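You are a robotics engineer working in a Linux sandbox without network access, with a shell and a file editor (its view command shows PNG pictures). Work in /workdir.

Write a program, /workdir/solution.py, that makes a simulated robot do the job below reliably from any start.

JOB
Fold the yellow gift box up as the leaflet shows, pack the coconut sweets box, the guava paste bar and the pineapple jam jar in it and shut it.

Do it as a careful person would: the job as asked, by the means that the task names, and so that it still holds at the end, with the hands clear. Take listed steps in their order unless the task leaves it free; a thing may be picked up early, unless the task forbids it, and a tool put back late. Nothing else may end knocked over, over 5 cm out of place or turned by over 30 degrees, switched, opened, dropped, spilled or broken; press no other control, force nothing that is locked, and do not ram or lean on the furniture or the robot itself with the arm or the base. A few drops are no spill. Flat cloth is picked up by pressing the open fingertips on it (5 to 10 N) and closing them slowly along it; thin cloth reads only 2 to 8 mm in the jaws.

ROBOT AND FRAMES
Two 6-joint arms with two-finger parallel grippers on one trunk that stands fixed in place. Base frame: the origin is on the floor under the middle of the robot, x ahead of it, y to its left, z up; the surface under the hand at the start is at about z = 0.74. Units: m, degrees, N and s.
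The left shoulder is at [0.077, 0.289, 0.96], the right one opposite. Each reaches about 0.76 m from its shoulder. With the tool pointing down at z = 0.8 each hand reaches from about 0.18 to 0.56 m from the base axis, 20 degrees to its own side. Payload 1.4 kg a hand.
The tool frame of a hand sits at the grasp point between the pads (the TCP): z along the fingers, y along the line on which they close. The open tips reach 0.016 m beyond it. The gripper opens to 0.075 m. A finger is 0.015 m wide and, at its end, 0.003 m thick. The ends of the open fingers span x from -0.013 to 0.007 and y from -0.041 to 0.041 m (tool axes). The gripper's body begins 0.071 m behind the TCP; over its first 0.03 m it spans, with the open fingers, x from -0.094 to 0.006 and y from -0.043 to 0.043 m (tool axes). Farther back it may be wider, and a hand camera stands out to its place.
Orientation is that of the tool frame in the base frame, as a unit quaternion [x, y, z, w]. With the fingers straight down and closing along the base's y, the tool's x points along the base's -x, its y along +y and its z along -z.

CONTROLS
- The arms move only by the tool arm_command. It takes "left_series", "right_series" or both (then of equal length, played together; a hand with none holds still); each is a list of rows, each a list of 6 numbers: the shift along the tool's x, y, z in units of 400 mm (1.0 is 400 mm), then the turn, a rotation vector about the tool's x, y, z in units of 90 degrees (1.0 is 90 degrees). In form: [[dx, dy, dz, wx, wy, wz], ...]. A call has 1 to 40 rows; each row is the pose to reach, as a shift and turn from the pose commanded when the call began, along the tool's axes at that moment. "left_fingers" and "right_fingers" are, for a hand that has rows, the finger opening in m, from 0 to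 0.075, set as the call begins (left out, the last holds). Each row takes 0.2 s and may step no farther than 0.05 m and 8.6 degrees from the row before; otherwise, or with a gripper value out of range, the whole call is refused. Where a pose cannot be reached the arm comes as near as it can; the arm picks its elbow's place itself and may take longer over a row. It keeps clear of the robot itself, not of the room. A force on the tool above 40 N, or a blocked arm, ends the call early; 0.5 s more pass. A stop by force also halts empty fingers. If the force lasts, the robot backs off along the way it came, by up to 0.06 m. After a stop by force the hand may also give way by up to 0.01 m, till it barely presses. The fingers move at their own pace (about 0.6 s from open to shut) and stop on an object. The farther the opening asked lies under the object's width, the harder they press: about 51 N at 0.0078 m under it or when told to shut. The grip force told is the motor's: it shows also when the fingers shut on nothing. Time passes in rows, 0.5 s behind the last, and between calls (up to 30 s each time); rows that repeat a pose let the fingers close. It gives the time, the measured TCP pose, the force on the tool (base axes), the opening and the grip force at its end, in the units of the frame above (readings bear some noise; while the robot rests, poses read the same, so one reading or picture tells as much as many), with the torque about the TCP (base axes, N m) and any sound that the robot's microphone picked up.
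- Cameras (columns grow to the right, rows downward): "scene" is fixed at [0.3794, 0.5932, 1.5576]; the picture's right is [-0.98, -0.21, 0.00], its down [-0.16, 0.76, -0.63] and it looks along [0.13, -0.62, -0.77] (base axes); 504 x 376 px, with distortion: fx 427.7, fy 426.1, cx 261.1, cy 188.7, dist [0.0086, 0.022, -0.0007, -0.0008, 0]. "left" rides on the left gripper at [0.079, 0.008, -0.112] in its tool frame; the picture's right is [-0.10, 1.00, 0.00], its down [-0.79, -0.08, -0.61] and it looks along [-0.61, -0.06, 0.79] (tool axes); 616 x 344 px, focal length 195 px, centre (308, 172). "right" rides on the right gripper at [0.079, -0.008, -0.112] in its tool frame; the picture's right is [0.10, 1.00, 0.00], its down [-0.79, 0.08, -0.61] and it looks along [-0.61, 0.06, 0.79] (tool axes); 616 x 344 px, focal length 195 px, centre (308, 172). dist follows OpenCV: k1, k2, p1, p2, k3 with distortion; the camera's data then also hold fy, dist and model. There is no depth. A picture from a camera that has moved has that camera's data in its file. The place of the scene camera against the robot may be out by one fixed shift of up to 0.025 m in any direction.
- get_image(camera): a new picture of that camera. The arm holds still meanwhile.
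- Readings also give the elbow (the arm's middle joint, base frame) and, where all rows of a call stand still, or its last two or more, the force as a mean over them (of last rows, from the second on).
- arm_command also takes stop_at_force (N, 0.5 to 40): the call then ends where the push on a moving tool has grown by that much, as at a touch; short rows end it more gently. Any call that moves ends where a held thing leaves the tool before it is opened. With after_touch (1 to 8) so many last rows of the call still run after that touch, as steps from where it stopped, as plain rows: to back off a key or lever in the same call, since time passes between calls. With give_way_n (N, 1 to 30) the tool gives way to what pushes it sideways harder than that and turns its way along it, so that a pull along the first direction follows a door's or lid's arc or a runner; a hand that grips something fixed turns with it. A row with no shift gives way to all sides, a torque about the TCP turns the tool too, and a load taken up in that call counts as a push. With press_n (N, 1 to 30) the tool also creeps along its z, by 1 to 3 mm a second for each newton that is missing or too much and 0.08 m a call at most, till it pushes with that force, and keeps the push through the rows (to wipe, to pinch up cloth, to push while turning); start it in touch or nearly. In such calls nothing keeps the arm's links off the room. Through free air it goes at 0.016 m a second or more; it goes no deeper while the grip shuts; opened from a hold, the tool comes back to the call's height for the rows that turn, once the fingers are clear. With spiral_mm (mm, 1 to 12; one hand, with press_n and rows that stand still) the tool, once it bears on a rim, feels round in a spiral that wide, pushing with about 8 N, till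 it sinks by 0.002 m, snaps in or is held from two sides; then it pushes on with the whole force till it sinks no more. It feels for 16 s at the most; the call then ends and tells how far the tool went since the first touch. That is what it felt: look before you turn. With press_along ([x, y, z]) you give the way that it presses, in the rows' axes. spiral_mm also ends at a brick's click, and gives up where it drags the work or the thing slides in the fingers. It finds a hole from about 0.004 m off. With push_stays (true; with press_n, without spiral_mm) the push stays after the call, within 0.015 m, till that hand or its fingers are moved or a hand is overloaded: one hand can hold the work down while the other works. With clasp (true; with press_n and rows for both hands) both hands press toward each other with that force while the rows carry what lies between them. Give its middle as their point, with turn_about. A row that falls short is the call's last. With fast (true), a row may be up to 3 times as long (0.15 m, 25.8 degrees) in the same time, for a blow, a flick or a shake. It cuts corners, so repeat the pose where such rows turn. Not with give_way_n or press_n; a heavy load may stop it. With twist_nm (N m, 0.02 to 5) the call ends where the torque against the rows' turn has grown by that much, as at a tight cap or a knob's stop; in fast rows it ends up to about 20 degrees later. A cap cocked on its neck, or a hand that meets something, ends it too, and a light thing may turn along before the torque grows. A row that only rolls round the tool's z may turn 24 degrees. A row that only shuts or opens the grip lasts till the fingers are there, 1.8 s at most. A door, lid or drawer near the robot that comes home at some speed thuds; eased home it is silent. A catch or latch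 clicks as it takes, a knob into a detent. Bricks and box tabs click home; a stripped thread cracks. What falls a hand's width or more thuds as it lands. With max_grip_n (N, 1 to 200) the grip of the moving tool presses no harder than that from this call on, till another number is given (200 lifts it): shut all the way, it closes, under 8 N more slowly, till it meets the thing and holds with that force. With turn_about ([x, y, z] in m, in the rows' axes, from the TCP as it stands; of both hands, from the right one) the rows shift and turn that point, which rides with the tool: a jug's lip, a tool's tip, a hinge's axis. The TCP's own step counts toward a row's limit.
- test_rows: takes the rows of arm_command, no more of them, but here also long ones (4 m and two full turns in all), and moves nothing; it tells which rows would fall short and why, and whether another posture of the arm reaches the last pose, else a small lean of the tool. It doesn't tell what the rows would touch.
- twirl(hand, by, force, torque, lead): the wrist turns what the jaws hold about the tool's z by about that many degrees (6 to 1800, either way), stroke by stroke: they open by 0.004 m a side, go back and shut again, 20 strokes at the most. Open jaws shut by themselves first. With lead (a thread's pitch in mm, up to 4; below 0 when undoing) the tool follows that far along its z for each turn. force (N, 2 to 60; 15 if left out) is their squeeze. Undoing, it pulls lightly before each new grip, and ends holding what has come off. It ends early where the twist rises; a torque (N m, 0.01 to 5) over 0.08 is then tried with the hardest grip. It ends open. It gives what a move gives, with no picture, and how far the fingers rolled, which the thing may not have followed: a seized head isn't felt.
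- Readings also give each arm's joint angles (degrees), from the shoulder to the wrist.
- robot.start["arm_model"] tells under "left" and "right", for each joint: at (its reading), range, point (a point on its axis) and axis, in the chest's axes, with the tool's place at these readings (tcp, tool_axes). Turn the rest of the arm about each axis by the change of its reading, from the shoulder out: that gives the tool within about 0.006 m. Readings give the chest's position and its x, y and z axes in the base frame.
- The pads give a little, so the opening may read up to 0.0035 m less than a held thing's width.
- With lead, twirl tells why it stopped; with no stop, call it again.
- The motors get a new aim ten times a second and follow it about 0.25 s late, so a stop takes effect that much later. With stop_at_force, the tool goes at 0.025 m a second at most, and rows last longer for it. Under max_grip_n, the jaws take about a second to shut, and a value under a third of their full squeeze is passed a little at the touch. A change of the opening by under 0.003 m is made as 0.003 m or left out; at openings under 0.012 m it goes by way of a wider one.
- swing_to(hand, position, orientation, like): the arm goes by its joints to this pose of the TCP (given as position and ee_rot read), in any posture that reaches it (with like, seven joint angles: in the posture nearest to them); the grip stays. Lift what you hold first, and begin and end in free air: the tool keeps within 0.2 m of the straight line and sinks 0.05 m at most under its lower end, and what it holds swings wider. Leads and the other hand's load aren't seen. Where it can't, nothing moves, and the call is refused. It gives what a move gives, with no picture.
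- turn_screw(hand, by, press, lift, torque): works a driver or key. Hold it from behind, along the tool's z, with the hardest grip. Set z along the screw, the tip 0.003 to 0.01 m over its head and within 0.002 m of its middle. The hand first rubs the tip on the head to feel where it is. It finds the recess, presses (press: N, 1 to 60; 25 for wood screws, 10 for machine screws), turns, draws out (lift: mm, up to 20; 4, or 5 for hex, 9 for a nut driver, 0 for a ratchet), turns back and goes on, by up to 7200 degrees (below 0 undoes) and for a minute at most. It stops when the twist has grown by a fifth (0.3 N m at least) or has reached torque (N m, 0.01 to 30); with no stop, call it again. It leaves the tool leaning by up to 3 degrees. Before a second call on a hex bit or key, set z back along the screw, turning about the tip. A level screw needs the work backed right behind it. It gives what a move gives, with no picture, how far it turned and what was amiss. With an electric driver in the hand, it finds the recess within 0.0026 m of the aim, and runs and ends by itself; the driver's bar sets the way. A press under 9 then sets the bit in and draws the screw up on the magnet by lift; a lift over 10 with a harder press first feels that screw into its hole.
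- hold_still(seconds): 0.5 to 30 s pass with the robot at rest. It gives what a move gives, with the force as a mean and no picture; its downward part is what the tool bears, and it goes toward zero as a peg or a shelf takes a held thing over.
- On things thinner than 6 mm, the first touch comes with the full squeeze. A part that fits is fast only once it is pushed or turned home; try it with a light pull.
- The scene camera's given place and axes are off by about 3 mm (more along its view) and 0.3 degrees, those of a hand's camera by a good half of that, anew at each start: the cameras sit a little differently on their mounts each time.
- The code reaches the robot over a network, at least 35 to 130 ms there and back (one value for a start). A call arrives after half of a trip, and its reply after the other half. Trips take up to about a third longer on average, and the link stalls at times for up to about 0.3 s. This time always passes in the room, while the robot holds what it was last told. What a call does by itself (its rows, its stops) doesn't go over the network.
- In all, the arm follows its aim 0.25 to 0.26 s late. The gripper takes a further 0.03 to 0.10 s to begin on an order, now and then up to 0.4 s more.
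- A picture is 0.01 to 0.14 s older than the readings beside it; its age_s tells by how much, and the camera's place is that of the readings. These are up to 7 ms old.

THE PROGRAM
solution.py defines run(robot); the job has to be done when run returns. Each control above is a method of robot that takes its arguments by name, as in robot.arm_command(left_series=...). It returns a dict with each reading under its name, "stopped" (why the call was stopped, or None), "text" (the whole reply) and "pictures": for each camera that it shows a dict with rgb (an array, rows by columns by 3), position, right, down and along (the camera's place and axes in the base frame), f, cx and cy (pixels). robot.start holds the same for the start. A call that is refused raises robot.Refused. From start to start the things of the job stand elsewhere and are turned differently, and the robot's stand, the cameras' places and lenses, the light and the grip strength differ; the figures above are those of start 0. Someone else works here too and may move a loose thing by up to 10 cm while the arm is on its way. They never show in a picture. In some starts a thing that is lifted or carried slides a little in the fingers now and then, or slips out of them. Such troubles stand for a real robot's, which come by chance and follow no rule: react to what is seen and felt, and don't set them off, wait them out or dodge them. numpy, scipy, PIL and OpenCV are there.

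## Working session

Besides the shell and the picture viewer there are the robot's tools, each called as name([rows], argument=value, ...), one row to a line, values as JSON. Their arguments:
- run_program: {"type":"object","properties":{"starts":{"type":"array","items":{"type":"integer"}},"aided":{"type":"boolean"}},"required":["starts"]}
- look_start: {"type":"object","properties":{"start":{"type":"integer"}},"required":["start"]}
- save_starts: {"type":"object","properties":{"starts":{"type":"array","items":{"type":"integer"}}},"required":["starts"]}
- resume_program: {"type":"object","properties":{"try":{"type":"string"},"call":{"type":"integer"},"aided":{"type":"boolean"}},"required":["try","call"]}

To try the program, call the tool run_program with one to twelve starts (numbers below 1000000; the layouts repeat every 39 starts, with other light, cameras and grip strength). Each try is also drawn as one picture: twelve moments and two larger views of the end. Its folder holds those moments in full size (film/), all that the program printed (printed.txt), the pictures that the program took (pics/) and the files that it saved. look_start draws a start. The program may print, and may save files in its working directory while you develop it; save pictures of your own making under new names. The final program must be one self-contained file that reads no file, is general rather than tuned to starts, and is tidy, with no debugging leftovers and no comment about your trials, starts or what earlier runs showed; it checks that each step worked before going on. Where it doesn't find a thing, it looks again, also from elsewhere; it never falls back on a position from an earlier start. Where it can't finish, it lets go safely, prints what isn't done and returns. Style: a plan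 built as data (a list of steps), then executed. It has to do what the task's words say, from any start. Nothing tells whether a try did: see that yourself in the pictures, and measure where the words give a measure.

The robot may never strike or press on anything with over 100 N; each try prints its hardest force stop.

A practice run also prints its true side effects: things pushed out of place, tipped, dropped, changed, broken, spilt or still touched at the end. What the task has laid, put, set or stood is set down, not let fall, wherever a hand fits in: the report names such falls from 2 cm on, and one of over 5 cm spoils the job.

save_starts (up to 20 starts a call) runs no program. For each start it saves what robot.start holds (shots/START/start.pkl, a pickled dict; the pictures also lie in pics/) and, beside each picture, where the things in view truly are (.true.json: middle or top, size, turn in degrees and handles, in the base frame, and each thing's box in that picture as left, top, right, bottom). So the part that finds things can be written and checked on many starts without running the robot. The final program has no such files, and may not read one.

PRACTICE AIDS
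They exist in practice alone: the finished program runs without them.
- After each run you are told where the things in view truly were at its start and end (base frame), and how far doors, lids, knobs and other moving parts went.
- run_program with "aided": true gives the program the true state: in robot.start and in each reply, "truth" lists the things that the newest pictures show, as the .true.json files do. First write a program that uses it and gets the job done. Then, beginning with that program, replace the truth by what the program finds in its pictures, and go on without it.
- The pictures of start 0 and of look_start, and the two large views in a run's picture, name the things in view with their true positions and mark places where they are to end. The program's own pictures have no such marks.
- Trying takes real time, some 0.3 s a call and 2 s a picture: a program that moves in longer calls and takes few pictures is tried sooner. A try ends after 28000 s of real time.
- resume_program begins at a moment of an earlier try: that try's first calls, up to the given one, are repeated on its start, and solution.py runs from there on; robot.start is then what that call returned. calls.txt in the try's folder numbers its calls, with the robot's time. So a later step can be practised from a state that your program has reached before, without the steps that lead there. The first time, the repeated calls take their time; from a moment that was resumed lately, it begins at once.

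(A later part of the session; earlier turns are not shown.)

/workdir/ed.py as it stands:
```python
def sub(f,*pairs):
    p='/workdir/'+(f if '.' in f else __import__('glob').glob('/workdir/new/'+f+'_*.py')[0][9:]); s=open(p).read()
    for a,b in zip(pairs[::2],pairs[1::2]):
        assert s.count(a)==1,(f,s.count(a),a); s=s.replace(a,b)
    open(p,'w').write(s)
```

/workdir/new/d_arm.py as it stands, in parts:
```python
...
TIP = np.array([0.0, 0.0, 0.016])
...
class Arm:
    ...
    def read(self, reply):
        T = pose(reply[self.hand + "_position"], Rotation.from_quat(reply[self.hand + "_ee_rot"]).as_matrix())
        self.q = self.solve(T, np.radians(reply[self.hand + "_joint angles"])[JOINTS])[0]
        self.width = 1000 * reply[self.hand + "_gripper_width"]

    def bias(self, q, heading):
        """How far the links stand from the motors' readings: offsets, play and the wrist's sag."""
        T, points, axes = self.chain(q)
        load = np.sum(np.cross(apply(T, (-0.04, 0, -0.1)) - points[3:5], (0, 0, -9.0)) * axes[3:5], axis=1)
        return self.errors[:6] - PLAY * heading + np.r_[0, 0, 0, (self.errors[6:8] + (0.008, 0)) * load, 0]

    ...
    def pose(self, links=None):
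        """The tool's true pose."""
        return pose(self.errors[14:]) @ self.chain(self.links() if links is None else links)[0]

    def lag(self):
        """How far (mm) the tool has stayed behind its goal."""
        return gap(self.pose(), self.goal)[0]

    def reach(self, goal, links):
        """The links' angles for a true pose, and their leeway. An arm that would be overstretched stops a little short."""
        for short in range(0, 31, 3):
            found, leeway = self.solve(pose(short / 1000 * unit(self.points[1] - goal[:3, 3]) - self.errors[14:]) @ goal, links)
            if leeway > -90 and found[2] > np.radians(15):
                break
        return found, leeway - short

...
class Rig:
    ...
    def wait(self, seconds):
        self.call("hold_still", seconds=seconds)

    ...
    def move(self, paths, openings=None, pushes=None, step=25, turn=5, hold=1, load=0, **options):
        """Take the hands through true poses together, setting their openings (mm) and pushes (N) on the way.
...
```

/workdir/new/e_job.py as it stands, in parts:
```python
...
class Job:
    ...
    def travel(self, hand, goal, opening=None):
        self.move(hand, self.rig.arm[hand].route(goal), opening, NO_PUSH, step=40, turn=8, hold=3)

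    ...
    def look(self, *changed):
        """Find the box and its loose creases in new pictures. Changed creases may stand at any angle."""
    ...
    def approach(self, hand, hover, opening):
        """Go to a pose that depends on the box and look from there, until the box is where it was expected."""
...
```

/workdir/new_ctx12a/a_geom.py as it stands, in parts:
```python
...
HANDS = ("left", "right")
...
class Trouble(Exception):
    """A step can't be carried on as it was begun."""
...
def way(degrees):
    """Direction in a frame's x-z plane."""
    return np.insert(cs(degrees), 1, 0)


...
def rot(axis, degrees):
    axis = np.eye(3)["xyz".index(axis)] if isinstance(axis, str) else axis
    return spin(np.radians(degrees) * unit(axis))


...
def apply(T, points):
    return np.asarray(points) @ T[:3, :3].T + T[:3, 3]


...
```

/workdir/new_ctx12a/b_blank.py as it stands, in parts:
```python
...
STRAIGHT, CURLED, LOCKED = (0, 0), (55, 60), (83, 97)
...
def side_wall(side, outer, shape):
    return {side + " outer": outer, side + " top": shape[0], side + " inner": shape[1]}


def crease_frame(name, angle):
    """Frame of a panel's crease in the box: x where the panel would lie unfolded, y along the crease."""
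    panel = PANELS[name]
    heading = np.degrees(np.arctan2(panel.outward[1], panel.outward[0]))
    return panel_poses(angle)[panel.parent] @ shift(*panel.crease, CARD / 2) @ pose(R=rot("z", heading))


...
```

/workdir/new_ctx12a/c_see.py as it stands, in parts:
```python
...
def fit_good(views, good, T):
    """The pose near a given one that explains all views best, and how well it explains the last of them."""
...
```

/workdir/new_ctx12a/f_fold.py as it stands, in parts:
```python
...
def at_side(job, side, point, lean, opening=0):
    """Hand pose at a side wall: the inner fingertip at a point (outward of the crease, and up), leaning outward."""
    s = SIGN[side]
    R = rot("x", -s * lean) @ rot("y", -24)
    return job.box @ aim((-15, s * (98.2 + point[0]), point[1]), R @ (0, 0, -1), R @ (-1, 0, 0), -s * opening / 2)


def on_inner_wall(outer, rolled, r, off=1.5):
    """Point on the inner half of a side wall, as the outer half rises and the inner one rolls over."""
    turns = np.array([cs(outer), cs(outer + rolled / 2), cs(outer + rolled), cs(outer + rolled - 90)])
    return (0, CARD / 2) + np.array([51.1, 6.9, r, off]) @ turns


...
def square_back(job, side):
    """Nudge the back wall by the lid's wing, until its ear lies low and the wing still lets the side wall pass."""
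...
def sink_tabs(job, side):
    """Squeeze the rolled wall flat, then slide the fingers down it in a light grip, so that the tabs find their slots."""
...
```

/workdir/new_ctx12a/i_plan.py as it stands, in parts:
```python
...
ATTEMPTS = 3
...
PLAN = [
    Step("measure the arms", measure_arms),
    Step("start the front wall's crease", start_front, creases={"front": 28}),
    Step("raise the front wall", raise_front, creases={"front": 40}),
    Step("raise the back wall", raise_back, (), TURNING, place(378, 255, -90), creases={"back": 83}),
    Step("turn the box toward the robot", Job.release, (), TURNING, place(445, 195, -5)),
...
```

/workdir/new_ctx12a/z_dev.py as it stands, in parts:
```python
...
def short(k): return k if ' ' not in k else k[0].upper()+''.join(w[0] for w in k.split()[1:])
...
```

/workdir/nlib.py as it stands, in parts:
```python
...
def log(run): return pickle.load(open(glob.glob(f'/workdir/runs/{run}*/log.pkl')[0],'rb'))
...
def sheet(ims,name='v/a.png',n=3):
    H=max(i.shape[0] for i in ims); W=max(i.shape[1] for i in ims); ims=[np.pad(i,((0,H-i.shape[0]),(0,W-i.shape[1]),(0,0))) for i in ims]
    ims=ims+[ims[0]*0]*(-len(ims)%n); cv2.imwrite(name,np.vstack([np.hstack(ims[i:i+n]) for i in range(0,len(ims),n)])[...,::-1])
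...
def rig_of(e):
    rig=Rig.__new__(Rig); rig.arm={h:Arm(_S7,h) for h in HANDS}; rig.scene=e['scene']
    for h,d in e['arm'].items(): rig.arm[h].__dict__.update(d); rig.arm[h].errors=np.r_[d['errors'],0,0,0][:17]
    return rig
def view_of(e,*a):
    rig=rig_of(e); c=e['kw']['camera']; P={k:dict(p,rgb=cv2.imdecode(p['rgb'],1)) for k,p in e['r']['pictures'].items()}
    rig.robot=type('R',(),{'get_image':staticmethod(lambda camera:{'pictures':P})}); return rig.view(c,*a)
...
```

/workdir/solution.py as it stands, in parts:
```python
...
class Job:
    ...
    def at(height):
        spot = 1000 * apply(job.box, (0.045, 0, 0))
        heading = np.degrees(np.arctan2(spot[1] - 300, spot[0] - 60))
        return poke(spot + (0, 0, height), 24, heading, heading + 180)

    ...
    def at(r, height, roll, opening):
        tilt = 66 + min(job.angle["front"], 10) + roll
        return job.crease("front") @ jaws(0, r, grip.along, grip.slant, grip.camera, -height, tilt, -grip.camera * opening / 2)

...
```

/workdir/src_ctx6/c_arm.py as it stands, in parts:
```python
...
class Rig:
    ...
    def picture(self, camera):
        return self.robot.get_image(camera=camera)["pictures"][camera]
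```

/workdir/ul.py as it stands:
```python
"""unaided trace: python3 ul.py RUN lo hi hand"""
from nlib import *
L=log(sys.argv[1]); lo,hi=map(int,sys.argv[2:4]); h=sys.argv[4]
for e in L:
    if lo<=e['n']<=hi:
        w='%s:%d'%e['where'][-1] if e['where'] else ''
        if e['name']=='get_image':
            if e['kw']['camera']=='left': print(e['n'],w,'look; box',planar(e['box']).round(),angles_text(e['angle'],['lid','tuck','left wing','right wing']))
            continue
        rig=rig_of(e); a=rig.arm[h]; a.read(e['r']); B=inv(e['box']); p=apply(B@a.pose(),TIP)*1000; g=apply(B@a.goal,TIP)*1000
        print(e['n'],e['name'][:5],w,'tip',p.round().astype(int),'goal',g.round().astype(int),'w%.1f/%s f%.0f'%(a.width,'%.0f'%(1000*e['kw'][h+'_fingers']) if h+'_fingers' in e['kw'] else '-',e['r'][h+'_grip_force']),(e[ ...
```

```bash
cd /workdir && cat w4.py && cat > wd.py <<'E'
"""lag at the end of each flap sweep"""
from nlib import *
for r in sorted(sum((glob.glob('runs/'+p) for p in sys.argv[1:]),[])):
    if not os.path.exists(r+'/log.pkl'): continue
    out=[]
    for e in log(r[5:]):
        if e['name']=='hold_still' and e['where'] and e['where'][-1][0]=='fold_flap':
            name=PLAN[e['step']].arguments[0]; h=name.split()[0]
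            rig=rig_of(e); a=rig.arm[h]; a.read(e['r']); C=inv(e['box']@crease_frame(name,e['angle'])); p=apply(C@a.pose(),TIP)*1000
            out.append('%s %.0f(%.0f,r%.0f)'%(short(name),a.lag(),np.degrees(np.arctan2(p[2],p[0]))%360,np.hypot(p[0],p[2])))
    print(r[5:],*out,sep=' ')
E
python3 wd.py '087*' '089*' '095*' '096*'
```

```text
from nlib import *
import re
pat=sys.argv[1:] or ['runs/08[2-9]_*','runs/09*']
for r in sorted(sum(map(glob.glob,pat),[])):
    try: L=log(r[5:])
    except Exception: continue
    src=open(r+'/solution.py').read().split('\n'); row={}
    for e in L:
        if e['step'] in(17,18) and e['name']=='arm_command' and len(e['where'])<=2 and e['where'][-1][0]=='fold_flap' and ('for a in angles' in src[e['where'][-1][1]-1] or e['where'][0][0] in('bend_flap','sweep')):
            h='right' if e['step']==17 else 'left'; rig=rig_of(e); a=rig.arm[h]; a.read(e['r']); o=rig.arm[OTHER[h]]; o.read(e['r'])
            C=e['box']@crease_frame(h+' wing',e['angle']); p=1000*apply(inv(C)@a.pose(),TIP); d=1000*inv(C)[:3,:3]@(o.pose()-o.goal)[:3,3]
            t=true_angles(e['r'].get('truth')).get(h+' wing')
            row.setdefault(h[0],[]).append('%2.0f@%3.0f%s'%(np.hypot(p[0],p[2]),np.degrees(np.arctan2(p[2],p[0]))%360,'' if t is None else '=%3.0f'%t))
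            if len(row[h[0]])%3==0 and len(sys.argv)<2: row[h[0]][-1]+=' h%+.0f,%+.0f'%(d[0],d[2])
    if row: print(r[5:].replace('start','').ljust(8),*[k+' '+' '.join(v) for k,v in row.items()],sep=' | ')
087_start200 Rbe 3(148,r37) Rfe 6(149,r34) Lbe 7(146,r38) Lfe 3(150,r34) Rw 6(151,r24) Lw 6(151,r26)
087_start201 Rbe 3(147,r36) Rfe 4(146,r36) Lbe 7(145,r35) Lfe 4(148,r35) Rw 6(149,r24) Lw 6(158,r25)
087_start202 Rbe 3(147,r37) Rfe 8(147,r34) Lbe 6(146,r38) Lfe 3(149,r35) Rw 7(148,r25) Lw 6(150,r25)
087_start203 Rbe 3(147,r37) Rfe 3(148,r35) Lbe 7(145,r35) Lfe 4(147,r34) Rw 5(155,r26) Lw 4(150,r26)
087_start204 Rbe 3(150,r38) Rfe 9(146,r32) Lbe 3(152,r38) Lfe 3(149,r35) Rw 5(154,r25) Lw 5(154,r25)
087_start205 Rbe 3(148,r37) Rfe 2(149,r35) Lbe 8(144,r38) Lfe 3(149,r36) Rw 6(157,r25) Lw 4(152,r27)
089_start201 Rbe 3(147,r36) Rfe 4(145,r37) Lbe 4(147,r37) Lfe 3(148,r35)
089_start206 Rbe 3(148,r35) Rfe 9(144,r40) Lbe 4(150,r37) Lfe 4(148,r35) Rw 8(147,r22) Lw 4(153,r26)
089_start207 Rbe 3(149,r38) Rfe 7(147,r35) Lbe 7(147,r38) Lfe 4(150,r34) Rw 5(152,r25) Lw 5(149,r25)
089_start208 Rbe 3(149,r37) Rfe 3(147,r36) Lbe 4(148,r37) Lfe 7(141,r34) Rw 6(154,r24) Lw 5(149,r26)
089_start209 Rbe 2(149,r37) Rfe 8(147,r33) Lbe 6(147,r35) Lfe 4(148,r34) Rw 6(151,r24) Lw 5(152,r25)
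089_start210 Rbe 1(150,r37) Rfe 7(148,r35) Lbe 6(146,r37) Lfe 5(147,r35) Rw 7(157,r24) Lw 5(148,r27)
089_start211 Rbe 2(150,r36) Rfe 6(148,r34) Lbe 5(149,r37) Lfe 5(145,r36) Rw 2(153,r28) Lw 5(151,r25)
089_start212 Rbe 2(150,r38) Rfe 8(148,r33) Lbe 5(146,r38) Lfe 2(150,r35) Rw 6(153,r24) Lw 4(155,r26)
095_start213 Rbe 3(148,r39) Rfe 3(149,r36) Lbe 6(145,r36) Lfe 5(146,r33) Rw 6(157,r30) Lw 5(159,r31)
095_start214 Rbe 4(148,r38) Rfe 5(149,r35) Lbe 5(147,r35) Lfe 4(146,r36) Rw 6(158,r30) Lw 5(158,r31)
095_start215 Rbe 2(149,r35) Rfe 6(147,r34) Lbe 6(147,r36) Lfe 5(147,r35) Rw 7(151,r28) Lw 6(156,r30)
095_start216 Rbe 3(148,r38) Rfe 3(148,r36) Lbe 3(148,r37) Lfe 2(149,r36) Rw 3(155,r33) Lw 4(154,r31)
095_start217 Rbe 2(148,r37) Rfe 8(148,r33) Lbe 6(148,r37) Lfe 6(143,r36) Rw 5(155,r30) Lw 6(149,r31)
095_start218 Rbe 4(146,r37) Rfe 3(147,r36) Lbe 5(147,r36) Lfe 5(146,r34) Rw 5(157,r31) Lw 6(155,r30)
095_start219 Rbe 3(149,r38) Rfe 10(148,r32) Lbe 4(147,r36) Lfe 3(148,r36) Rw 6(157,r30) Lw 4(155,r32)
095_start220 Rbe 2(149,r38) Rfe 4(148,r35) Lbe 5(150,r36) Lfe 4(148,r35) Rw 6(158,r32) Lw 8(160,r30)
096_start221 Rbe 2(149,r37) Rfe 3(148,r34) Lbe 5(148,r38) Lfe 5(146,r36) Rw 25(171,r9) Rw 5(155,r31) Lw 4(153,r31)
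096_start222 Rbe 2(149,r36) Rfe 6(147,r34) Lbe 6(145,r37) Lfe 3(148,r35) Rw 6(153,r30) Lw 8(163,r30)
096_start223 Rbe 3(148,r37) Rfe 4(146,r36) Lbe 7(146,r38) Lfe 4(149,r34) Rw 6(153,r29) Lw 5(153,r30)
096_start224 Rbe 2(148,r36) Rfe 4(146,r37) Lbe 4(147,r36) Lfe 4(149,r36)
096_start225 Rbe 2(149,r37) Rfe 9(147,r34) Lbe 6(146,r36) Lfe 4(149,r34)
096_start226 Rbe 4(146,r35) Rfe 8(142,r38) Lbe 5(146,r37) Lfe 5(148,r34) Rw 8(149,r28) Lw 5(149,r31)
096_start227 Rbe 3(148,r36) Rfe 7(147,r35) Lbe 5(146,r37) Lfe 5(147,r34)
096_start228 Rbe 1(151,r36) Rfe 3(147,r37) Lbe 7(145,r37) Lfe 4(148,r35) Rw 8(154,r28) Lw 5(154,r30)
096_start229 Rbe 1(150,r37) Rfe 4(146,r36) Lbe 9(142,r39) Lfe 3(148,r35) Rw 4(157,r33) Lw 5(156,r30)
096_start230 Rbe 2(149,r37) Rfe 5(148,r34) Lbe 7(145,r39) Lfe 5(147,r33) Rw 7(153,r28) Lw 4(156,r32)
```

```bash
cd /workdir && cat runs/096_start227/detail.txt | tail -12; python3 - <<'E'
from nlib import *
L=log('096_start227')
n=[e['n'] for e in L if e['r'].get('stopped')]; print(n)
for e in L:
    if e['n'] in n: print(e['n'],e['r']['text'][:900])
E
python3 ul.py 096_start227 355 385 right
```

```text
5 ok n224 t341  
6 ok n240 t363  
7 ok n272 t412  
8 ok n288 t435  
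9 ok n303 t456  
10 ok n339 t504  
11 ok n369 t544  
  ! 387 stopped in row 3 (right hand): the held thing left [('lock_side', 1205)]
  ! 390 stopped in row 5 (right hand): the force on the to [('lock_side', 1206)]
12 FAIL n398 t586  
12 FAIL n425 t624  
12 FAIL n452 t662  
[387, 390]
387 t: 566.2
left_position: [0.3723, 0.2733, 0.7816]
left_ee_rot: [0.657, 0.708, -0.172, 0.195]
left_wrist_force: [-0.4, -0.1, 1.2]
left_ft_torque: [-0.08, 0.01, -0.04]
left_gripper_width: 0.0027
left_grip_force: 36.3
left_joint angles: [-3.4, 24.2, 0.0, 124.9, 29.6, 60.0, -88.7]
left_elbow: [0.1881, 0.3079, 1.2009]
right_position: [0.4128, 0.1216, 0.7746]
right_ee_rot: [-0.011, 0.952, 0.233, 0.197]
right_wrist_force: [-1.3, 0.1, 2.0]
right_ft_torque: [-0.11, -0.04, 0.06]
right_gripper_width: 0.0251
right_grip_force: 8.7
right_joint angles: [46.1, 50.9, 0.0, 86.4, 7.3, 87.5, 45.6]
right_elbow: [0.216, -0.1379, 1.1262]
right joints allow a turn about the tool's z of: [70.0, -170.0]
chest position: [0.0, 0.0001, 0.96]
chest axes: [[1.0, 0.0, 0.0001], [0.0, 1.0, 0.0], [-0.0001, 0.0, 1.0]]
stopped in row 3 (right hand): the held thing left the tool; the commanded pose is now the measured one
390 t: 569.5
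left_position: [0.3722, 0.2733, 0.7816]
left_ee_rot: [0.656, 0.709, -0.172, 0.195]
left_wrist_force: [0.4, -0.9, -1.2]
left_ft_torque: [0.01, 0.02, -0.03]
left_gripper_width: 0.0027
left_grip_force: 36.6
left_joint angles: [-3.5, 24.2, 0.0, 124.9, 29.6, 59.9, -88.7]
left_elbow: [0.1881, 0.3079, 1.2009]
right_position: [0.4135, 0.1256, 0.7671]
right_ee_rot: [-0.021, 0.968, 0.148, 0.2]
right_wrist_force: [1.1, 0.3, 3.3]
right_ft_torque: [-0.13, 0.02, -0.02]
right_gripper_width: 0.0281
right_grip_force: 1.5
right_joint angles: [48.7, 56.1, 0.0, 74.0, 21.5, 95.3, 44.9]
right_elbow: [0.218, -0.1201, 1.1071]
right joints allow a turn about the tool's z of: [70.0, -170.0]
chest position: [0.0, -0.0, 0.96]
chest axes: [[1.0, 0.0, 0.0001], [0.0, 1.0, 0.0001], [-0.0001, -0.0001, 1.0]]
stops so far: 1, the hardest at 40 N
stopped in row 5 (right hand): the force on the tool passed its limi
356 arm_c prepare:1467 tip [-147 -432  191] goal [-145 -430  190] w37.8/- f0 
357 arm_c raise_side:1093 tip [ -20 -235   64] goal [ -15 -233   70] w0.0/0 f0 
358 raise_side:1093 look; box [433. 212.   5.] lid2 tuck0 Lw0 Rw0
361 arm_c raise_side:1094 tip [ -17 -234   64] goal [ -12 -233   70] w0.0/- f0 
362 arm_c raise_side:1095 tip [ -16 -225   11] goal [ -15 -223   12] w0.0/- f0 
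363 arm_c raise_side:1096 tip [ -15 -191    5] goal [ -15 -190    6] w0.0/- f0 
364 arm_c raise_side:1097 tip [ -15 -192    4] goal [ -15 -190    6] w0.0/- f0 
365 arm_c raise_side:1099 tip [ -12 -101   83] goal [-15 -95  85] w0.0/- f0 
366 arm_c raise_side:1100 tip [ -18 -179   36] goal [ -15 -178   40] w0.0/- f0 
367 raise_side:1102 look; box [432. 212.   5.] lid1 tuck0 Lw0 Rw0
370 arm_c prepare:1467 tip [ -11 -180   36] goal [  -8 -180   40] w0.0/- f0 
371 lock_side:1202 look; box [424. 213.   5.] lid1 tuck0 Lw0 Rw0
374 arm_c lock_side:1205 tip [ -17 -193   48] goal [ -15 -194   50] w0.0/0 f0 
375 lock_side:1205 look; box [427. 212.   5.] lid1 tuck0 Lw0 Rw0
378 arm_c lock_side:1205 tip [ -14 -142   70] goal [ -15 -139   74] w0.0/- f0 
379 arm_c lock_side:1205 tip [ -16 -118   80] goal [ -15 -121   77] w11.9/12 f0 
380 arm_c lock_side:1205 tip [ -14 -102   77] goal [ -15 -102   75] w24.0/24 f0 
381 arm_c lock_side:1205 tip [-13 -93  71] goal [-15 -95  66] w35.9/36 f0 
382 arm_c lock_side:1205 tip [-12 -87  60] goal [-15 -90  54] w46.2/46 f1 
383 arm_c lock_side:1205 tip [-14 -89  36] goal [-15 -86  42] w49.1/48 f1 
384 arm_c lock_side:1205 tip [-14 -88  32] goal [-15 -85  35] w42.9/43 f3 
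385 arm_c lock_side:1205 tip [-14 -88  26] goal [-15 -85  30] w38.9/39 f1 
```

```bash
cd /workdir && python3 ul.py 096_start227 386 398 right; python3 - <<'E'
from nlib import *
L=log('096_start227')
for e in L:
    if e['n'] in (390,): print(e['n'],e['r']['text'][-400:])
# all first descents in sink_tabs: width before, tip height after
import re
for r in sorted(glob.glob('runs/09[56]*')+glob.glob('runs/08[79]*')):
    src=open(r+'/solution.py').read().split('\n'); out=[]; prev=None
    for e in log(r[5:]):
        if e['name']=='arm_command' and e['where'] and e['where'][0][0]=='sink_tabs' and 'at(5)' in src[e['where'][0][1]-1]:
            h='left' if e['step']==10 else 'right'; rig=rig_of(e); a=rig.arm[h]; a.read(e['r']); B=inv(e['box']); p=apply(B@a.pose(),TIP)*1000
            out.append('%s w%.0f>%.0f z%.0f F%s'%(h[0],prev['r'][h+'_gripper_width']*1000,a.width,p[2],np.round(e['r'][h+'_wrist_force']).astype(int).tolist()))
        prev=e
    print(r[5:],*out,sep=' | ')
E
```

```text
386 arm_c lock_side:1205 tip [-17 -89  17] goal [-15 -86  25] w32.4/34 f2 
387 arm_c lock_side:1205 tip [-16 -91  17] goal [-15 -89  20] w25.1/27 f9 row 3 (right hand): the held thing left the tool;
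388 swing lock_side:1205 tip [-16 -91  18] goal [-15 -89  20] w25.1/- f8 
389 arm_c lock_side:1205 tip [-17 -91  17] goal [-15 -89  20] w25.1/27 f8 
390 arm_c lock_side:1206 tip [-15 -89   9] goal [-15 -95   5] w28.1/- f2 row 5 (right hand): the force on the tool passed 
391 swing lock_side:1206 tip [-15 -89  10] goal [-15 -95   5] w28.1/- f0 
392 arm_c withdraw:824 tip [-16 -83  11] goal [-15 -89  10] w40.2/40 f1 
393 arm_c withdraw:825 tip [ -31 -101   82] goal [ -33 -100   84] w40.2/- f0 
394 arm_c withdraw:827 tip [-132 -432  191] goal [-132 -432  190] w40.2/- f0 
395 arm_c withdraw:822 tip [-133 -432  191] goal [-132 -432  190] w40.2/- f0 
396 arm_c withdraw:822 tip [-133 -432  191] goal [-132 -432  190] w40.2/- f0 
397 arm_c withdraw:822 tip [-133 -432  191] goal [-132 -432  190] w40.2/- f0 
398 arm_c withdraw:827 tip [-133 -432  191] goal [-132 -432  190] w40.2/- f0 
390 : [0.218, -0.1201, 1.1071]
right joints allow a turn about the tool's z of: [70.0, -170.0]
chest position: [0.0, -0.0, 0.96]
chest axes: [[1.0, 0.0, 0.0001], [0.0, 1.0, 0.0001], [-0.0001, -0.0001, 1.0]]
stops so far: 1, the hardest at 40 N
stopped in row 5 (right hand): the force on the tool passed its limit at 40 N (the readings are from after the stop); the commanded pose is now the measured one
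087_start200 | l w26>27 z6 F[-3, 0, 10] | r w26>27 z6 F[-2, -3, 8]
087_start201 | l w27>27 z4 F[-2, 0, 8] | r w27>28 z6 F[-2, -4, 7]
087_start202 | l w26>27 z8 F[-2, 0, 12] | r w26>27 z6 F[-3, -2, 7]
087_start203 | l w26>26 z6 F[-1, 0, 9] | r w27>27 z4 F[1, 2, 1] | r w27>28 z2 F[-2, -2, 6]
087_start204 | l w26>27 z3 F[-2, 1, 7] | r w26>27 z4 F[-2, -3, 6]
087_start205 | l w26>27 z7 F[-3, 0, 10] | r w26>27 z7 F[-1, -3, 7]
089_start201 | l w27>26 z0 F[-4, 6, 9] | l w37>35 z6 F[-4, 4, 14] | l w36>37 z3 F[0, 3, 10] | l w36>36 z2 F[-2, 1, 10] | l w26>28 z23 F[-8, 4, 25]
089_start206 | l w26>26 z4 F[-2, -1, 8] | r w26>28 z6 F[-3, -4, 7]
089_start207 | l w27>27 z3 F[-1, -1, 7] | r w25>27 z6 F[-1, -2, 6]
089_start208 | l w26>27 z5 F[-2, 0, 9] | r w27>27 z7 F[0, 0, 2] | r w27>28 z4 F[-3, -3, 6]
089_start209 | l w26>27 z4 F[-1, 0, 7] | r w26>27 z3 F[-2, -2, 6]
089_start210 | l w27>27 z5 F[-3, 1, 9] | r w27>28 z6 F[-2, -3, 6]
089_start211 | l w26>27 z7 F[-3, 0, 10] | r w26>28 z5 F[-2, -2, 7]
089_start212 | l w26>26 z6 F[-3, 0, 10] | r w26>27 z6 F[-2, -2, 7]
095_start213 | l w27>27 z1 F[-2, 0, 6] | r w27>28 z7 F[-2, -2, 8]
095_start214 | l w27>27 z5 F[-2, 0, 9] | r w27>27 z11 F[-1, 0, 2] | r w27>28 z6 F[-2, -3, 6]
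095_start215 | l w27>27 z1 F[-2, -2, 7] | r w27>27 z10 F[0, 0, 2] | r w27>28 z5 F[-2, -3, 6]
095_start216 | l w26>27 z7 F[-2, 0, 10] | l w25>25 z1 F[-3, 0, 8] | r w26>26 z6 F[-2, -3, 7]
095_start217 | l w26>27 z7 F[-4, 0, 11] | r w26>27 z6 F[-2, -3, 6]
095_start218 | l w25>26 z7 F[-2, 0, 11] | r w27>28 z5 F[-3, -3, 6]
095_start219 | l w28>26 z7 F[-3, 1, 9] | r w27>28 z5 F[-2, -3, 8]
095_start220 | l w26>27 z3 F[-2, 0, 8] | r w27>28 z4 F[-2, -4, 5]
096_start221 | l w25>26 z5 F[-4, 1, 11] | r w27>28 z4 F[-1, -4, 5]
096_start222 | l w26>27 z4 F[-2, 0, 7] | r w27>28 z5 F[-2, -3, 5]
096_start223 | l w26>27 z4 F[-2, -1, 8] | r w27>28 z5 F[-2, -2, 6]
096_start224 | l w25>27 z5 F[-2, 1, 9] | r w27>26 z4 F[-2, -3, 7]
096_start225 | l w26>26 z6 F[-4, 0, 9] | r w27>28 z6 F[-3, -4, 7]
096_start226 | l w27>27 z3 F[-3, 0, 8] | r w26>27 z7 F[-1, -3, 7]
096_start227 | l w26>27 z3 F[-3, 0, 9] | r w25>28 z9 F[1, 0, 3]
096_start228 | l w25>26 z6 F[-3, 1, 9] | r w26>27 z6 F[-1, -3, 6]
096_start229 | l w26>27 z7 F[-4, 0, 10] | r w27>27 z8 F[1, 1, 3] | r w27>28 z6 F[-3, -4, 7]
096_start230 | l w27>27 z6 F[-2, 0, 8] | r w27>28 z5 F[-2, -4, 7]
```

```bash
cd /workdir && python3 - <<'E'
from ed import sub
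# tipped things
sub('c','''def search_good(view, good, near, far):''','''def fit_tipped(views, good, T):
    """The same for a thing that may also lie tipped, over the board's edge."""
    fits = [fit_good(views, good, T)]
    if fits[0][1] < SURE:
        fits += [fit_good(views, good, T @ pose(R=rot(axis, tip))) for axis in "xy" for tip in (-13, 13)]
    return max(fits, key=lambda fit: fit[1] + 0.06 * (fit is fits[0]))


def search_good(view, good, near, far):''',
'''0, -52)

''','''0, -52)
SURE, LIKELY = 0.55, 0.33

''',
'''A side wall may also be curled or locked."""''','''A rolled side wall is curled or locked."""''',
'''        options = [side_wall(side, a, shape) for shape, least in ((STRAIGHT, 0), (CURLED, 40), (LOCKED, 90))
                   for a in np.arange(least, 91, 5.0)]
''','''        if angle[side + " inner"]:
            options = [side_wall(side, a, CURLED) for a in np.arange(35, 91, 5.0)] + [side_wall(side, 90, LOCKED)]
''')
sub('c','''    if name.endswith("outer"):
        side = name.split()[0]
        if angle[side + " inner"]:
            options = [side_wall(side, a, CURLED) for a in np.arange(35, 91, 5.0)] + [side_wall(side, 90, LOCKED)]
''','''    side = name.split()[0]
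    if name.endswith("outer") and angle[side + " inner"]:
        options = [side_wall(side, a, CURLED) for a in np.arange(35, 91, 5.0)] + [side_wall(side, 90, LOCKED)]
''')
sub('b','''STRAIGHT, CURLED, LOCKED = (0, 0), (55, 60), (83, 97)''','''CURLED, LOCKED = (55, 55), (83, 97)''')
sub('g','''SURE, LIKELY = 0.55, 0.33


''','','''= fit_good([above, close], good, thing), search''','''= fit_tipped([above, close], good, thing), search''')
# flaps
sub('f','''def fold_flap(job, name):
    """Sweep an ear or a wing round with the fingertips, so far that it springs back to square."""
''','''def sweep_flap(job, name):
    """Sweep an ear or a wing round with the fingertips, and tell whether they came all the way."""
''','''    job.rig.wait(5)
    job.move(side, [at(a) for a in (138''','''    job.rig.wait(5)
    lag = job.rig.arm[side].lag()
    job.move(side, [at(a) for a in (138''','''    job.look(name)
    job.loose.discard(name)
''','''    job.look(name)
    return lag < 14


def fold_flap(job, name):
    """Bend an ear or a wing so far that it springs back to square."""
    if not any(sweep_flap(job, name) for _ in range(3)):
        raise Trouble(f"the {name} doesn't follow the fingers")
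    job.loose.discard(name)
''',
'''        job.move(side, at(5), push=(0, 0, -6), step=6)
''','''        with suppress(Trouble):
            job.move(side, at(5), push=(0, 0, -6), step=3, turn=3)
''',
'''def is_rolled(job, side):
    job.look(side + " outer")
    return job.angle[side + " outer"] > 72 and job.angle[side + " inner"] > 45
''','''def stays_rolled(job, side):
    job.travel(side, at_side(job, side, (-10, 92), 45), 0)
    job.look(side + " outer")
    return job.angle[side + " outer"] > 72
''','''    if not is_rolled(job, side):
        job.rig.clicks = 0
        square_back(job, side)
        (roll_curled if job.angle[side + " inner"] > 45 else roll_straight)(job, side)
        sink_tabs(job, side)
    for force in (7, 11, None):
        job.travel(side, at_side(job, side, (-10, 85), 45), 0)
        if not is_rolled(job, side):
''','''    curled = job.angle[side + " inner"] > 0
    if not (curled and stays_rolled(job, side)):
        job.rig.clicks = 0
        square_back(job, side)
        (roll_curled if curled else roll_straight)(job, side)
        sink_tabs(job, side)
    for force in (7, 11, None):
        if not stays_rolled(job, side):
''','''    job.approach(side, lambda: at_side(job, side, on_inner_wall(outer, 0, 45, 30), 45), 0)
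''','''    job.approach(side, lambda: at_side(job, side, on_inner_wall(outer, 0, 45, 30), 45), 0)
''')
# tries
sub('i','''ATTEMPTS = 3

''','','''Step = namedtuple("Step", "text action arguments grip place held creases", defaults=((), None, None, True, {}))''',
'''Step = namedtuple("Step", "text action arguments grip place held creases tries", defaults=((), None, None, True, {}, 3))''',
'''held=False)
''','''held=False, tries=6)
''','''range(ATTEMPTS)''','''range(step.tries)''')
sub('z','attempts=3,at','attempts=None,at','for _ in range(attempts):','for _ in range(attempts or step.tries):')
E
grep -n "STRAIGHT" new/*.py; cat ndry.py | head -60
```

```text
"""dry run of the plan against a kinematic mock: python3 ndry.py [yaw] [first] [last]"""
from ngeo import *
if not os.environ.get('P'): STIFFNESS*=1e6; FRICTION*=0
class Mock:
    class Refused(Exception): pass
    def __init__(s,k=7):
        s.k=k; s.start=st=start(k); s.arm={h:Arm(st,h) for h in HANDS}; s.r={k:v for k,v in st.items() if k!='pictures'}; s.cmd={h:a.chain(a.q)[0] for h,a in s.arm.items()}; s.bad={}; s.states=[]; s.rows=0
    def good(s,name):
        t=[t for t in things(s.k)+things(s.k,'right') if t['name']==name][0]; return pose((*t['centre'][:2],.75),rot('z',t['yaw']))
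    def flag(s,what,v,extra=''):
        f=sys._getframe(2); w=[]
        while f.f_code.co_name not in('attempt','<module>'): w.append('%s:%d'%(f.f_code.co_name,f.f_lineno)); f=f.f_back
        w=[x for x in w if x.split(':')[0] not in('call','follow','move','stay','prepare')]
        if v<s.bad.get(what,(1e9,))[0]: s.bad[what]=(round(v),extra,'<'.join(w[-3:]),len(s.states))
    def arm_command(s,**kw):
        hs=[h for h in HANDS if h+'_series' in kw]; n=len(kw[hs[0]+'_series']); s.rows+=n; J=s.job
        for h in hs:
            if h+'_fingers' in kw: s.r[h+'_gripper_width']=kw[h+'_fingers'] or (PLAN[s.spy.step].arguments[0].size[1]/1000 if PLAN[s.spy.step].action is pack and kw.get('max_grip_n') ==22 else .05 if kw.get('max_grip_n')==8 else .0025 if 'max_grip_n' in kw else 0)
        for i in range(n):
            for h in hs:
                a=s.arm[h]; row=np.array(kw[h+'_series'][i]); T=s.cmd[h]@pose(row[:3]*.4,spin(row[3:]*np.pi/2)); a.q,m=a.solve(T,a.q)
                if m<4: s.flag('reach '+h,m,np.degrees(a.q).round())
            if i==n-1 or i%3==2:
                P={h:arm_parts(h,a.q,s.r[h+'_gripper_width']) for h,a in s.arm.items()}; s.states.append((P,J.box,dict(J.angle)))
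                d=dist(P['left'],P['right'],far=.02)
                if d[1]: s.flag('arms',d[0]*1000,d[1:])
                for h in hs:
                    V=verts(P[h])
                    if V[:,1].min()<-.46: s.flag('wall',V[:,1].min()*1000)
                    if bodyx(P[h])<.175: s.flag('trunk '+h,bodyx(P[h])*1000)
                    if lowest(P[h])<.755: s.flag('table '+h,lowest(P[h])*1000-740)
                    d=dist(P[h],GOODP,far=.01)
                    if d[1] and s.spy.step<13: s.flag('goods '+h,d[0]*1000,d[1:])
                    names=[f.f_code.co_name for f,_ in __import__('traceback').walk_stack(None)]
                    d=dist([p for p in P[h] if 'travel' in names or p[0].name!='finger'],box_parts(J.box,J.angle),far=.022 if "travel" in names else .012)
                    if d[1] and 'carry' not in names: s.flag(('travel ' if 'travel' in names else 'box ')+h,d[0]*1000,d[1:])
        for h in hs:
            a=s.arm[h]; s.cmd[h]=T=a.chain(a.q)[0]
            s.r[h+'_position']=T[:3,3].tolist(); s.r[h+'_ee_rot']=Rotation.from_matrix(T[:3,:3]).as_quat().tolist(); s.r[h+'_joint angles']=np.degrees(np.insert(a.q,2,0)).tolist()
        return dict(s.r,stopped=None,text='click' if kw.get('max_grip_n')==60 and J.rig.robot.step==12 or abs(J.rig.arm[hs[0]].push[2]+7)<.01 and J.rig.arm[hs[0]].width<1 else '')
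    def hold_still(s,seconds): return dict(s.r,stopped=None,text='')
def dry(first=1,last=99,box=(450,105,15),k=7,quiet=False):
    M=Mock(k); spy=M.spy=Spy(M); J=M.job=Dev(spy); J.box=place(*box); J.edge=306; SPY[:]=[spy]; J.rig.view=lambda c:None
    J.rig.move({h:J.rig.arm[h].route(PARK[h]) for h in HANDS})
    for i,step in list(enumerate(PLAN))[1:last+1]:
        spy.step=i; M.bad={}; M.rows=0; n=len(M.states); ok=attempt(J,step)
        if i==2: J.angle['front']=52
        if i==3: J.angle["lid"]=float(os.environ.get("LID",6))
        if i>=first:
            print(i,step.text,'' if ok else 'FAIL','rows',M.rows,'states',n)
            for w,v in M.bad.items(): print('     ',w,*v)
        if not ok: break
    return M
if __name__=='__main__':
    M=dry(*eval(sys.argv[1]) if len(sys.argv)>1 else ())
    if len(sys.argv)>2: sheet([draw(*M.states[i],eye=eval(sys.argv[3]) if len(sys.argv)>3 else (-.1,-.5,.45),f=700,size=(420,320)) for i in eval(sys.argv[2])])
```

```bash
cd /workdir && python3 - <<'E'
from ed import sub
sub('b','(55, 55), (83','(55, 60), (83')
E
time python3 ndry.py "(9,21,(450,105,15),7)"; ./nmk "last=13,run='096_start224',first=13"
```

```text
9 raise the left wall  rows 72 states 344
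10 lock the left wall  rows 126 states 371
      travel left 11 ('finger', 'left top') travel:43<stays_rolled:290<lock_side:304 415
      box left -2 ('j5', 'tuck') sink_tabs:274<lock_side:302 391
11 raise the right wall  rows 134 states 417
      box left 7 ('j5', 'tuck') pinch:107<hold:153 443
12 lock the right wall  rows 121 states 467
      box left 7 ('j5', 'tuck') hold:157 468
      travel right 18 ('finger', 'right inner') approach:75<roll_straight:239<lock_side:301 483
      box right -1 ('body', 'tuck') sink_tabs:286<lock_side:302 508
13 pack the coconut sweets box  rows 174 states 512
      box right 6 ('body', 'lid') pack:110 571
14 pack the guava paste bar  rows 126 states 576
      box right 5 ('body', 'lid') pack:110 618
15 pack the pineapple jam jar  rows 121 states 623
      box right 5 ('body', 'lid') pack:110 663
16 turn the box back  rows 74 states 668
17 fold the right wing in  rows 124 states 695
18 fold the left wing in  rows 155 states 740
19 fold the tuck flap  rows 142 states 796
      travel left 16 ('finger', 'left wing') approach:75<pinch:104<hold:153 815
      travel right 20 ('finger', 'tuck') travel:43<approach:75<fold_tuck:8 831
20 shut the lid  rows 162 states 848
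      box left 10 ('body', 'tuck') shut_lid:62 885
21 press the lid home  rows 48 states 909
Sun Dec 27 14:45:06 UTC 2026
resume 096_start224 391
real	0m9.351s
user	0m9.368s
sys	0m0.160s
```

resume_program(try="096_start224", call=391)

```text
start 224: the program ran to its end; ended at 638 s after 33 calls; force stops 0; side effects: none; picture: runs/097_start224/film.png
truly, at the start (base frame, m): yellow gift box middle [0.422, 0.139, 0.741], turned -76.0 degrees; coconut sweets box middle [0.581, -0.213, 0.765], turned -93.0 degrees; yellow gift box inside top [0.426, 0.14, 0.743], turned -76.0 degrees; guava paste bar middle [0.496, -0.203, 0.762], turned -93.0 degrees; pineapple jam jar middle [0.415, -0.194, 0.769], turned -96.0 degrees; yellow gift box front wall middle [0.343, 0.119, 0.741], turned to 0.0 degrees (shut 90.0, open 0.0); yellow gift box left front ear middle [0.314, 0.235, 0.741], turned to -0.0 degrees (shut 90.0, open 0.0); yellow gift box right front ear middle [0.373, 0.003, 0.741], turned to -0.0 degrees (shut 90.0, open 0.0); yellow gift box left outer wall middle [0.391, 0.259, 0.741], turned to -0.0 degrees (shut 90.0, open 0.0); yellow gift box left wall top middle [0.384, 0.287, 0.741], turned to 0.0 degrees (shut 90.0, open 0.0); yellow gift box right outer wall middle [0.453, 0.019, 0.741], turned to -0.0 degrees (shut 90.0, open 0.0); yellow gift box back wall middle [0.501, 0.159, 0.741], turned to -0.0 degrees (shut 90.0, open 0.0); yellow gift box left inner wall middle [0.377, 0.314, 0.741], turned to 0.0 degrees (shut 90.0, open 0.0); yellow gift box right wall top middle [0.46, -0.009, 0.741], turned to 0.0 degrees (shut 90.0, open 0.0); yellow gift box left back ear middle [0.47, 0.275, 0.741], turned to 0.0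 degrees (shut 90.0, open 0.0); yellow gift box right inner wall middle [0.467, -0.037, 0.741], turned to 0.0 degrees (shut 90.0, open 0.0)
truly, at the end (base frame, m): yellow gift box middle [0.406, 0.118, 0.741], turned -60.0 degrees; coconut sweets box middle [0.385, 0.161, 0.758], turned -148.0 degrees; yellow gift box inside top [0.409, 0.12, 0.743], turned -60.0 degrees; guava paste bar middle [0.425, -0.092, 0.752], turned -121.0 degrees; pineapple jam jar middle [0.409, -0.192, 0.769], turned -89.0 degrees; yellow gift box lid middle [0.456, 0.146, 0.847], turned to 0.4 degrees (shut 90.0, open 0.0); yellow gift box front wall middle [0.357, 0.09, 0.767], turned to 89.8 degrees (shut 90.0, open 0.0); yellow gift box tuck flap middle [0.456, 0.146, 0.924], turned to 0.9 degrees (shut 90.0, open 0.0); yellow gift box right wall top middle [0.453, 0.035, 0.793], turned to 80.1 degrees (shut 90.0, open 0.0); yellow gift box left wall top middle [0.359, 0.201, 0.793], turned to 81.3 degrees (shut 90.0, open 0.0); yellow gift box right lid wing middle [0.508, 0.055, 0.849], turned to 0.4 degrees (shut 90.0, open 0.0); yellow gift box right inner wall middle [0.451, 0.039, 0.769], turned to 99.0 degrees (shut 90.0, open 0.0); yellow gift box right outer wall middle [0.455, 0.032, 0.767], turned to 89.5 degrees (shut 90.0, open 0.0); yellow gift box back wall middle [0.455, 0.146, 0.767], turned to 89.4 degrees (shut 90.0, open 0.0); yellow gift box left inner wall middle [0.36, 0.197, 0.768], turned to 97.8 degrees (shut 90.0, open 0.0); yellow gift box left lid wing middle [0.403, 0.238, 0.849], turned to 1.3 degrees (shut 90.0, open 0.0)
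truly, parts that move: yellow gift box front wall turns from 90 (shut) to 0 (open) degrees: 0 at the start, 0 to 95.1 on the way, 89.8 at the end; yellow gift box left front ear turns from 90 (shut) to 0 (open) degrees: -0 at the start, -0 to 158.2 on the way, 89.5 at the end; yellow gift box right front ear turns from 90 (shut) to 0 (open) degrees: -0 at the start, -0 to 151.6 on the way, 89.5 at the end; yellow gift box left outer wall turns from 90 (shut) to 0 (open) degrees: -0 at the start, -0 to 90.5 on the way, 89.5 at the end; yellow gift box left wall top turns from 90 (shut) to 0 (open) degrees: 0 at the start, 0 to 99.2 on the way, 81.3 at the end; yellow gift box right outer wall turns from 90 (shut) to 0 (open) degrees: -0 at the start, -0.7 to 90.5 on the way, 89.5 at the end; yellow gift box back wall turns from 90 (shut) to 0 (open) degrees: -0 at the start, -0 to 148.8 on the way, 89.4 at the end; yellow gift box left inner wall turns from 90 (shut) to 0 (open) degrees: 0 at the start, 0 to 109.3 on the way, 97.8 at the end
```

```bash
cd /workdir && cat runs/097_start224/detail.txt; python3 ul.py 097_start224 391 430 right; python3 - <<'E'
from nlib import *
L=[e for e in log('097_start224') if e['name']=='get_image' and e['kw']['camera'] in('right',)]
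print([e['n'] for e in L])
sheet([view_of(e).picture['rgb'] for e in L][:6],n=2)
E
```

```text
13 ok n424 t637  
392 arm_c prepare:1486 tip [-149 -431  194] goal [-150 -428  190] w0.5/- f0 
393 arm_c prepare:1486 tip [-149 -431  194] goal [-150 -428  190] w0.5/- f0 
394 prepare:1486 look; box [410. 110.  32.] lid2 tuck0 Lw0 Rw0
397 arm_c prepare:1486 tip [-254 -250  194] goal [-253 -248  190] w0.5/- f0 
398 arm_c prepare:1488 tip [-254 -251  194] goal [-253 -248  190] w0.5/- f0 
399 arm_c prepare:1488 tip [-254 -251  194] goal [-253 -248  190] w0.5/- f0 
400 arm_c prepare:1488 tip [-255 -251  194] goal [-253 -248  190] w0.5/- f0 
401 arm_c prepare:1488 tip [-255 -251  193] goal [-253 -248  190] w0.5/- f0 
402 arm_c pack:1347 tip [ -96 -319  143] goal [ -96 -317  145] w63.4/64 f0 
404 arm_c pack:1347 tip [ -28 -360  126] goal [ -33 -355  117] w63.4/- f0 
405 arm_c pack:1347 tip [ -17 -362   90] goal [ -21 -363   82] w63.4/- f0 
407 arm_c pack:1347 tip [ -14 -367   19] goal [ -17 -367   17] w63.4/- f0 
408 arm_c pack:1347 tip [ -15 -367   19] goal [ -17 -367   17] w41.7/0 f20 
409 arm_c pack:1347 tip [ -12 -370   29] goal [ -17 -367   25] w41.7/- f20 
410 arm_c pack:1349 tip [ -24 -362   37] goal [ -17 -367   62] w41.7/- f20 
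411 arm_c pack:1349 tip [ -16 -168   70] goal [ -12 -165   63] w41.7/- f20 
412 pack:1349 look; box [412. 115.  32.] lid1 tuck0 Lw0 Rw0
415 arm_c pack:1349 tip [  2 -48  58] goal [  3 -52  56] w41.7/- f20 
416 arm_c pack:1349 tip [  2 -52  26] goal [  8 -52  29] w41.7/- f20 
417 arm_c pack:1349 tip [14 54 25] goal [14 53 26] w41.7/- f20 
418 arm_c pack:1349 tip [16 54 19] goal [14 53 14] w41.7/- f20 
419 arm_c pack:1353 tip [14 55 12] goal [14 53 14] w49.7/50 f0 
420 arm_c pack:1354 tip [-46   2 127] goal [-45   0 130] w49.7/- f0 
421 pack:1355 look; box [417. 114.  33.] lid-0 tuck0 Lw0 Rw0
[395, 403, 406, 413, 422, 424]
```

View /workdir/v/a.png

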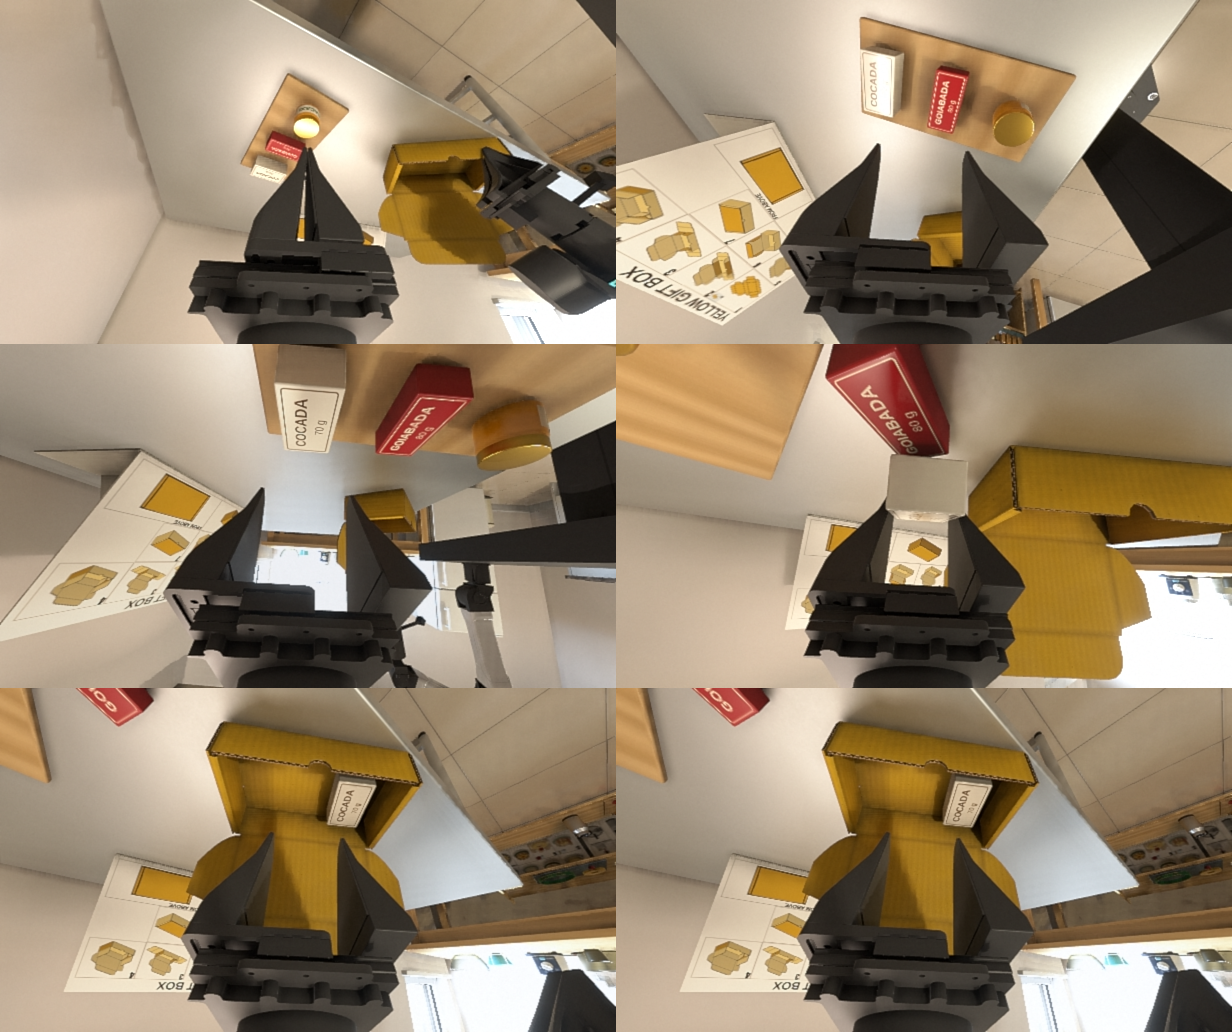

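```bash
cd /workdir && python3 - <<'E'
from nlib import *
L={e['n']:e for e in log('097_start224')}
for n in range(404,412):
    e=L[n]
    if e['name']!='arm_command': continue
    rig=rig_of(e); a=rig.arm['right']; q0=a.q.copy(); a.read(e['r'])
    q,lee=a.reach(a.goal,q0)
    print(n,'t',e['r']['t'],'read',np.degrees(a.q).round(1),'want',np.degrees(q-a.bias(q,a.heading)).round(1),round(lee,1),'head',a.heading,e['r']['right_wrist_force'],e['r']['text'].split('chest axes')[1][60:300])
print(np.degrees(a.limits), np.degrees(a.errors[:6]))
E
```

```text
404 t 609.6 read [  0.7  62.3  35.7  78.   48.8 -80.9] want [  0.9  61.7  38.6  77.2  48.8 -80.7] 14.3 head [-1.  1. -1.  1. -1. -1.] [0.0, 0.5, 0.8] 
405 t 611.2 read [  1.5  71.3  25.9  79.6  48.9 -79.9] want [  1.2  70.1  30.1  77.3  48.8 -80.6] 14.1 head [ 1.  1. -1.  1. -1.  1.] [0.5, 0.4, 1.0] 
407 t 614.7 read [  0.8  76.3  32.   69.4  48.7 -82.2] want [  0.6  77.2  30.7  70.7  48.7 -82.3] 18.2 head [-1.  1. -1. -1. -1. -1.] [-1.7, 0.0, 1.0] 
408 t 617.1 read [  0.7  76.6  31.4  69.9  48.5 -82.3] want [  0.6  77.2  30.7  70.7  48.7 -82.3] 18.2 head [-1.  1. -1.  1. -1. -1.] [-1.9, 0.7, 1.2] 
409 t 619.3 read [  0.7  78.3  25.8  73.6  48.8 -82.8] want [  0.6  76.7  29.8  72.   48.8 -82.3] 17.3 head [-1. -1. -1.  1.  1. -1.] [2.0, 0.7, -1.3] 
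410 t 620.8 read [  0.7  78.6  23.1  79.4  48.8 -82.2] want [  0.6  77.8  19.2  81.6  48.8 -82.2] 6.7 head [-1.  1. -1.  1.  1.  1.] [0.3, 0.3, -1.9] 
411 t 624.2 read [ 30.8  33.7 106.3   1.1  87.9   0.3] want [ 31.1  35.9 103.5   3.1  87.9   0.5] 72.0 head [ 1. -1.  1. -1.  1.  1.] [-1.1, -1.1, -0.3] 
[[-148.  173.]
 [ -88.  118.]
 [   2.  175.]
 [ -88.   88.]
 [   2.  178.]
 [-118.  118.]] [ 0.38  1.08 -0.48 -3.52  1.59 -1.05]
```

```bash
cd /workdir && python3 - <<'E'
from nlib import *
from collections import defaultdict
M=defaultdict(list)
for r in sorted(glob.glob('runs/09[56]*')):
    m=defaultdict(lambda:999)
    for e in log(r[5:]):
        if e['name']=='arm_command':
            for h in HANDS: m[e['step'],h[0]]=min(m[e['step'],h[0]],e['r'][h+'_joint angles'][3])
    for k,v in m.items(): M[k].append(v)
for k,v in M.items():
    if min(v)<45: print(k,np.sort(v).round().astype(int)[:12])
E
```

```text
(0, 'r') [32 34 36 36 36 36 36 36 36 36 36 37]
(1, 'r') [ 29  40  46  53  63  64  64 114 114 114 115 115]
(5, 'r') [44 46 47 47 47 48 48 49 50 50 51 51]
(6, 'r') [40 42 43 43 43 43 43 43 44 45 45 45]
(12, 'r') [44 47 48 49 49 49 49 50 51 51 51 52]
(13, 'r') [19 26 30 32 32 33 33 36 36 37 38 41]
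```

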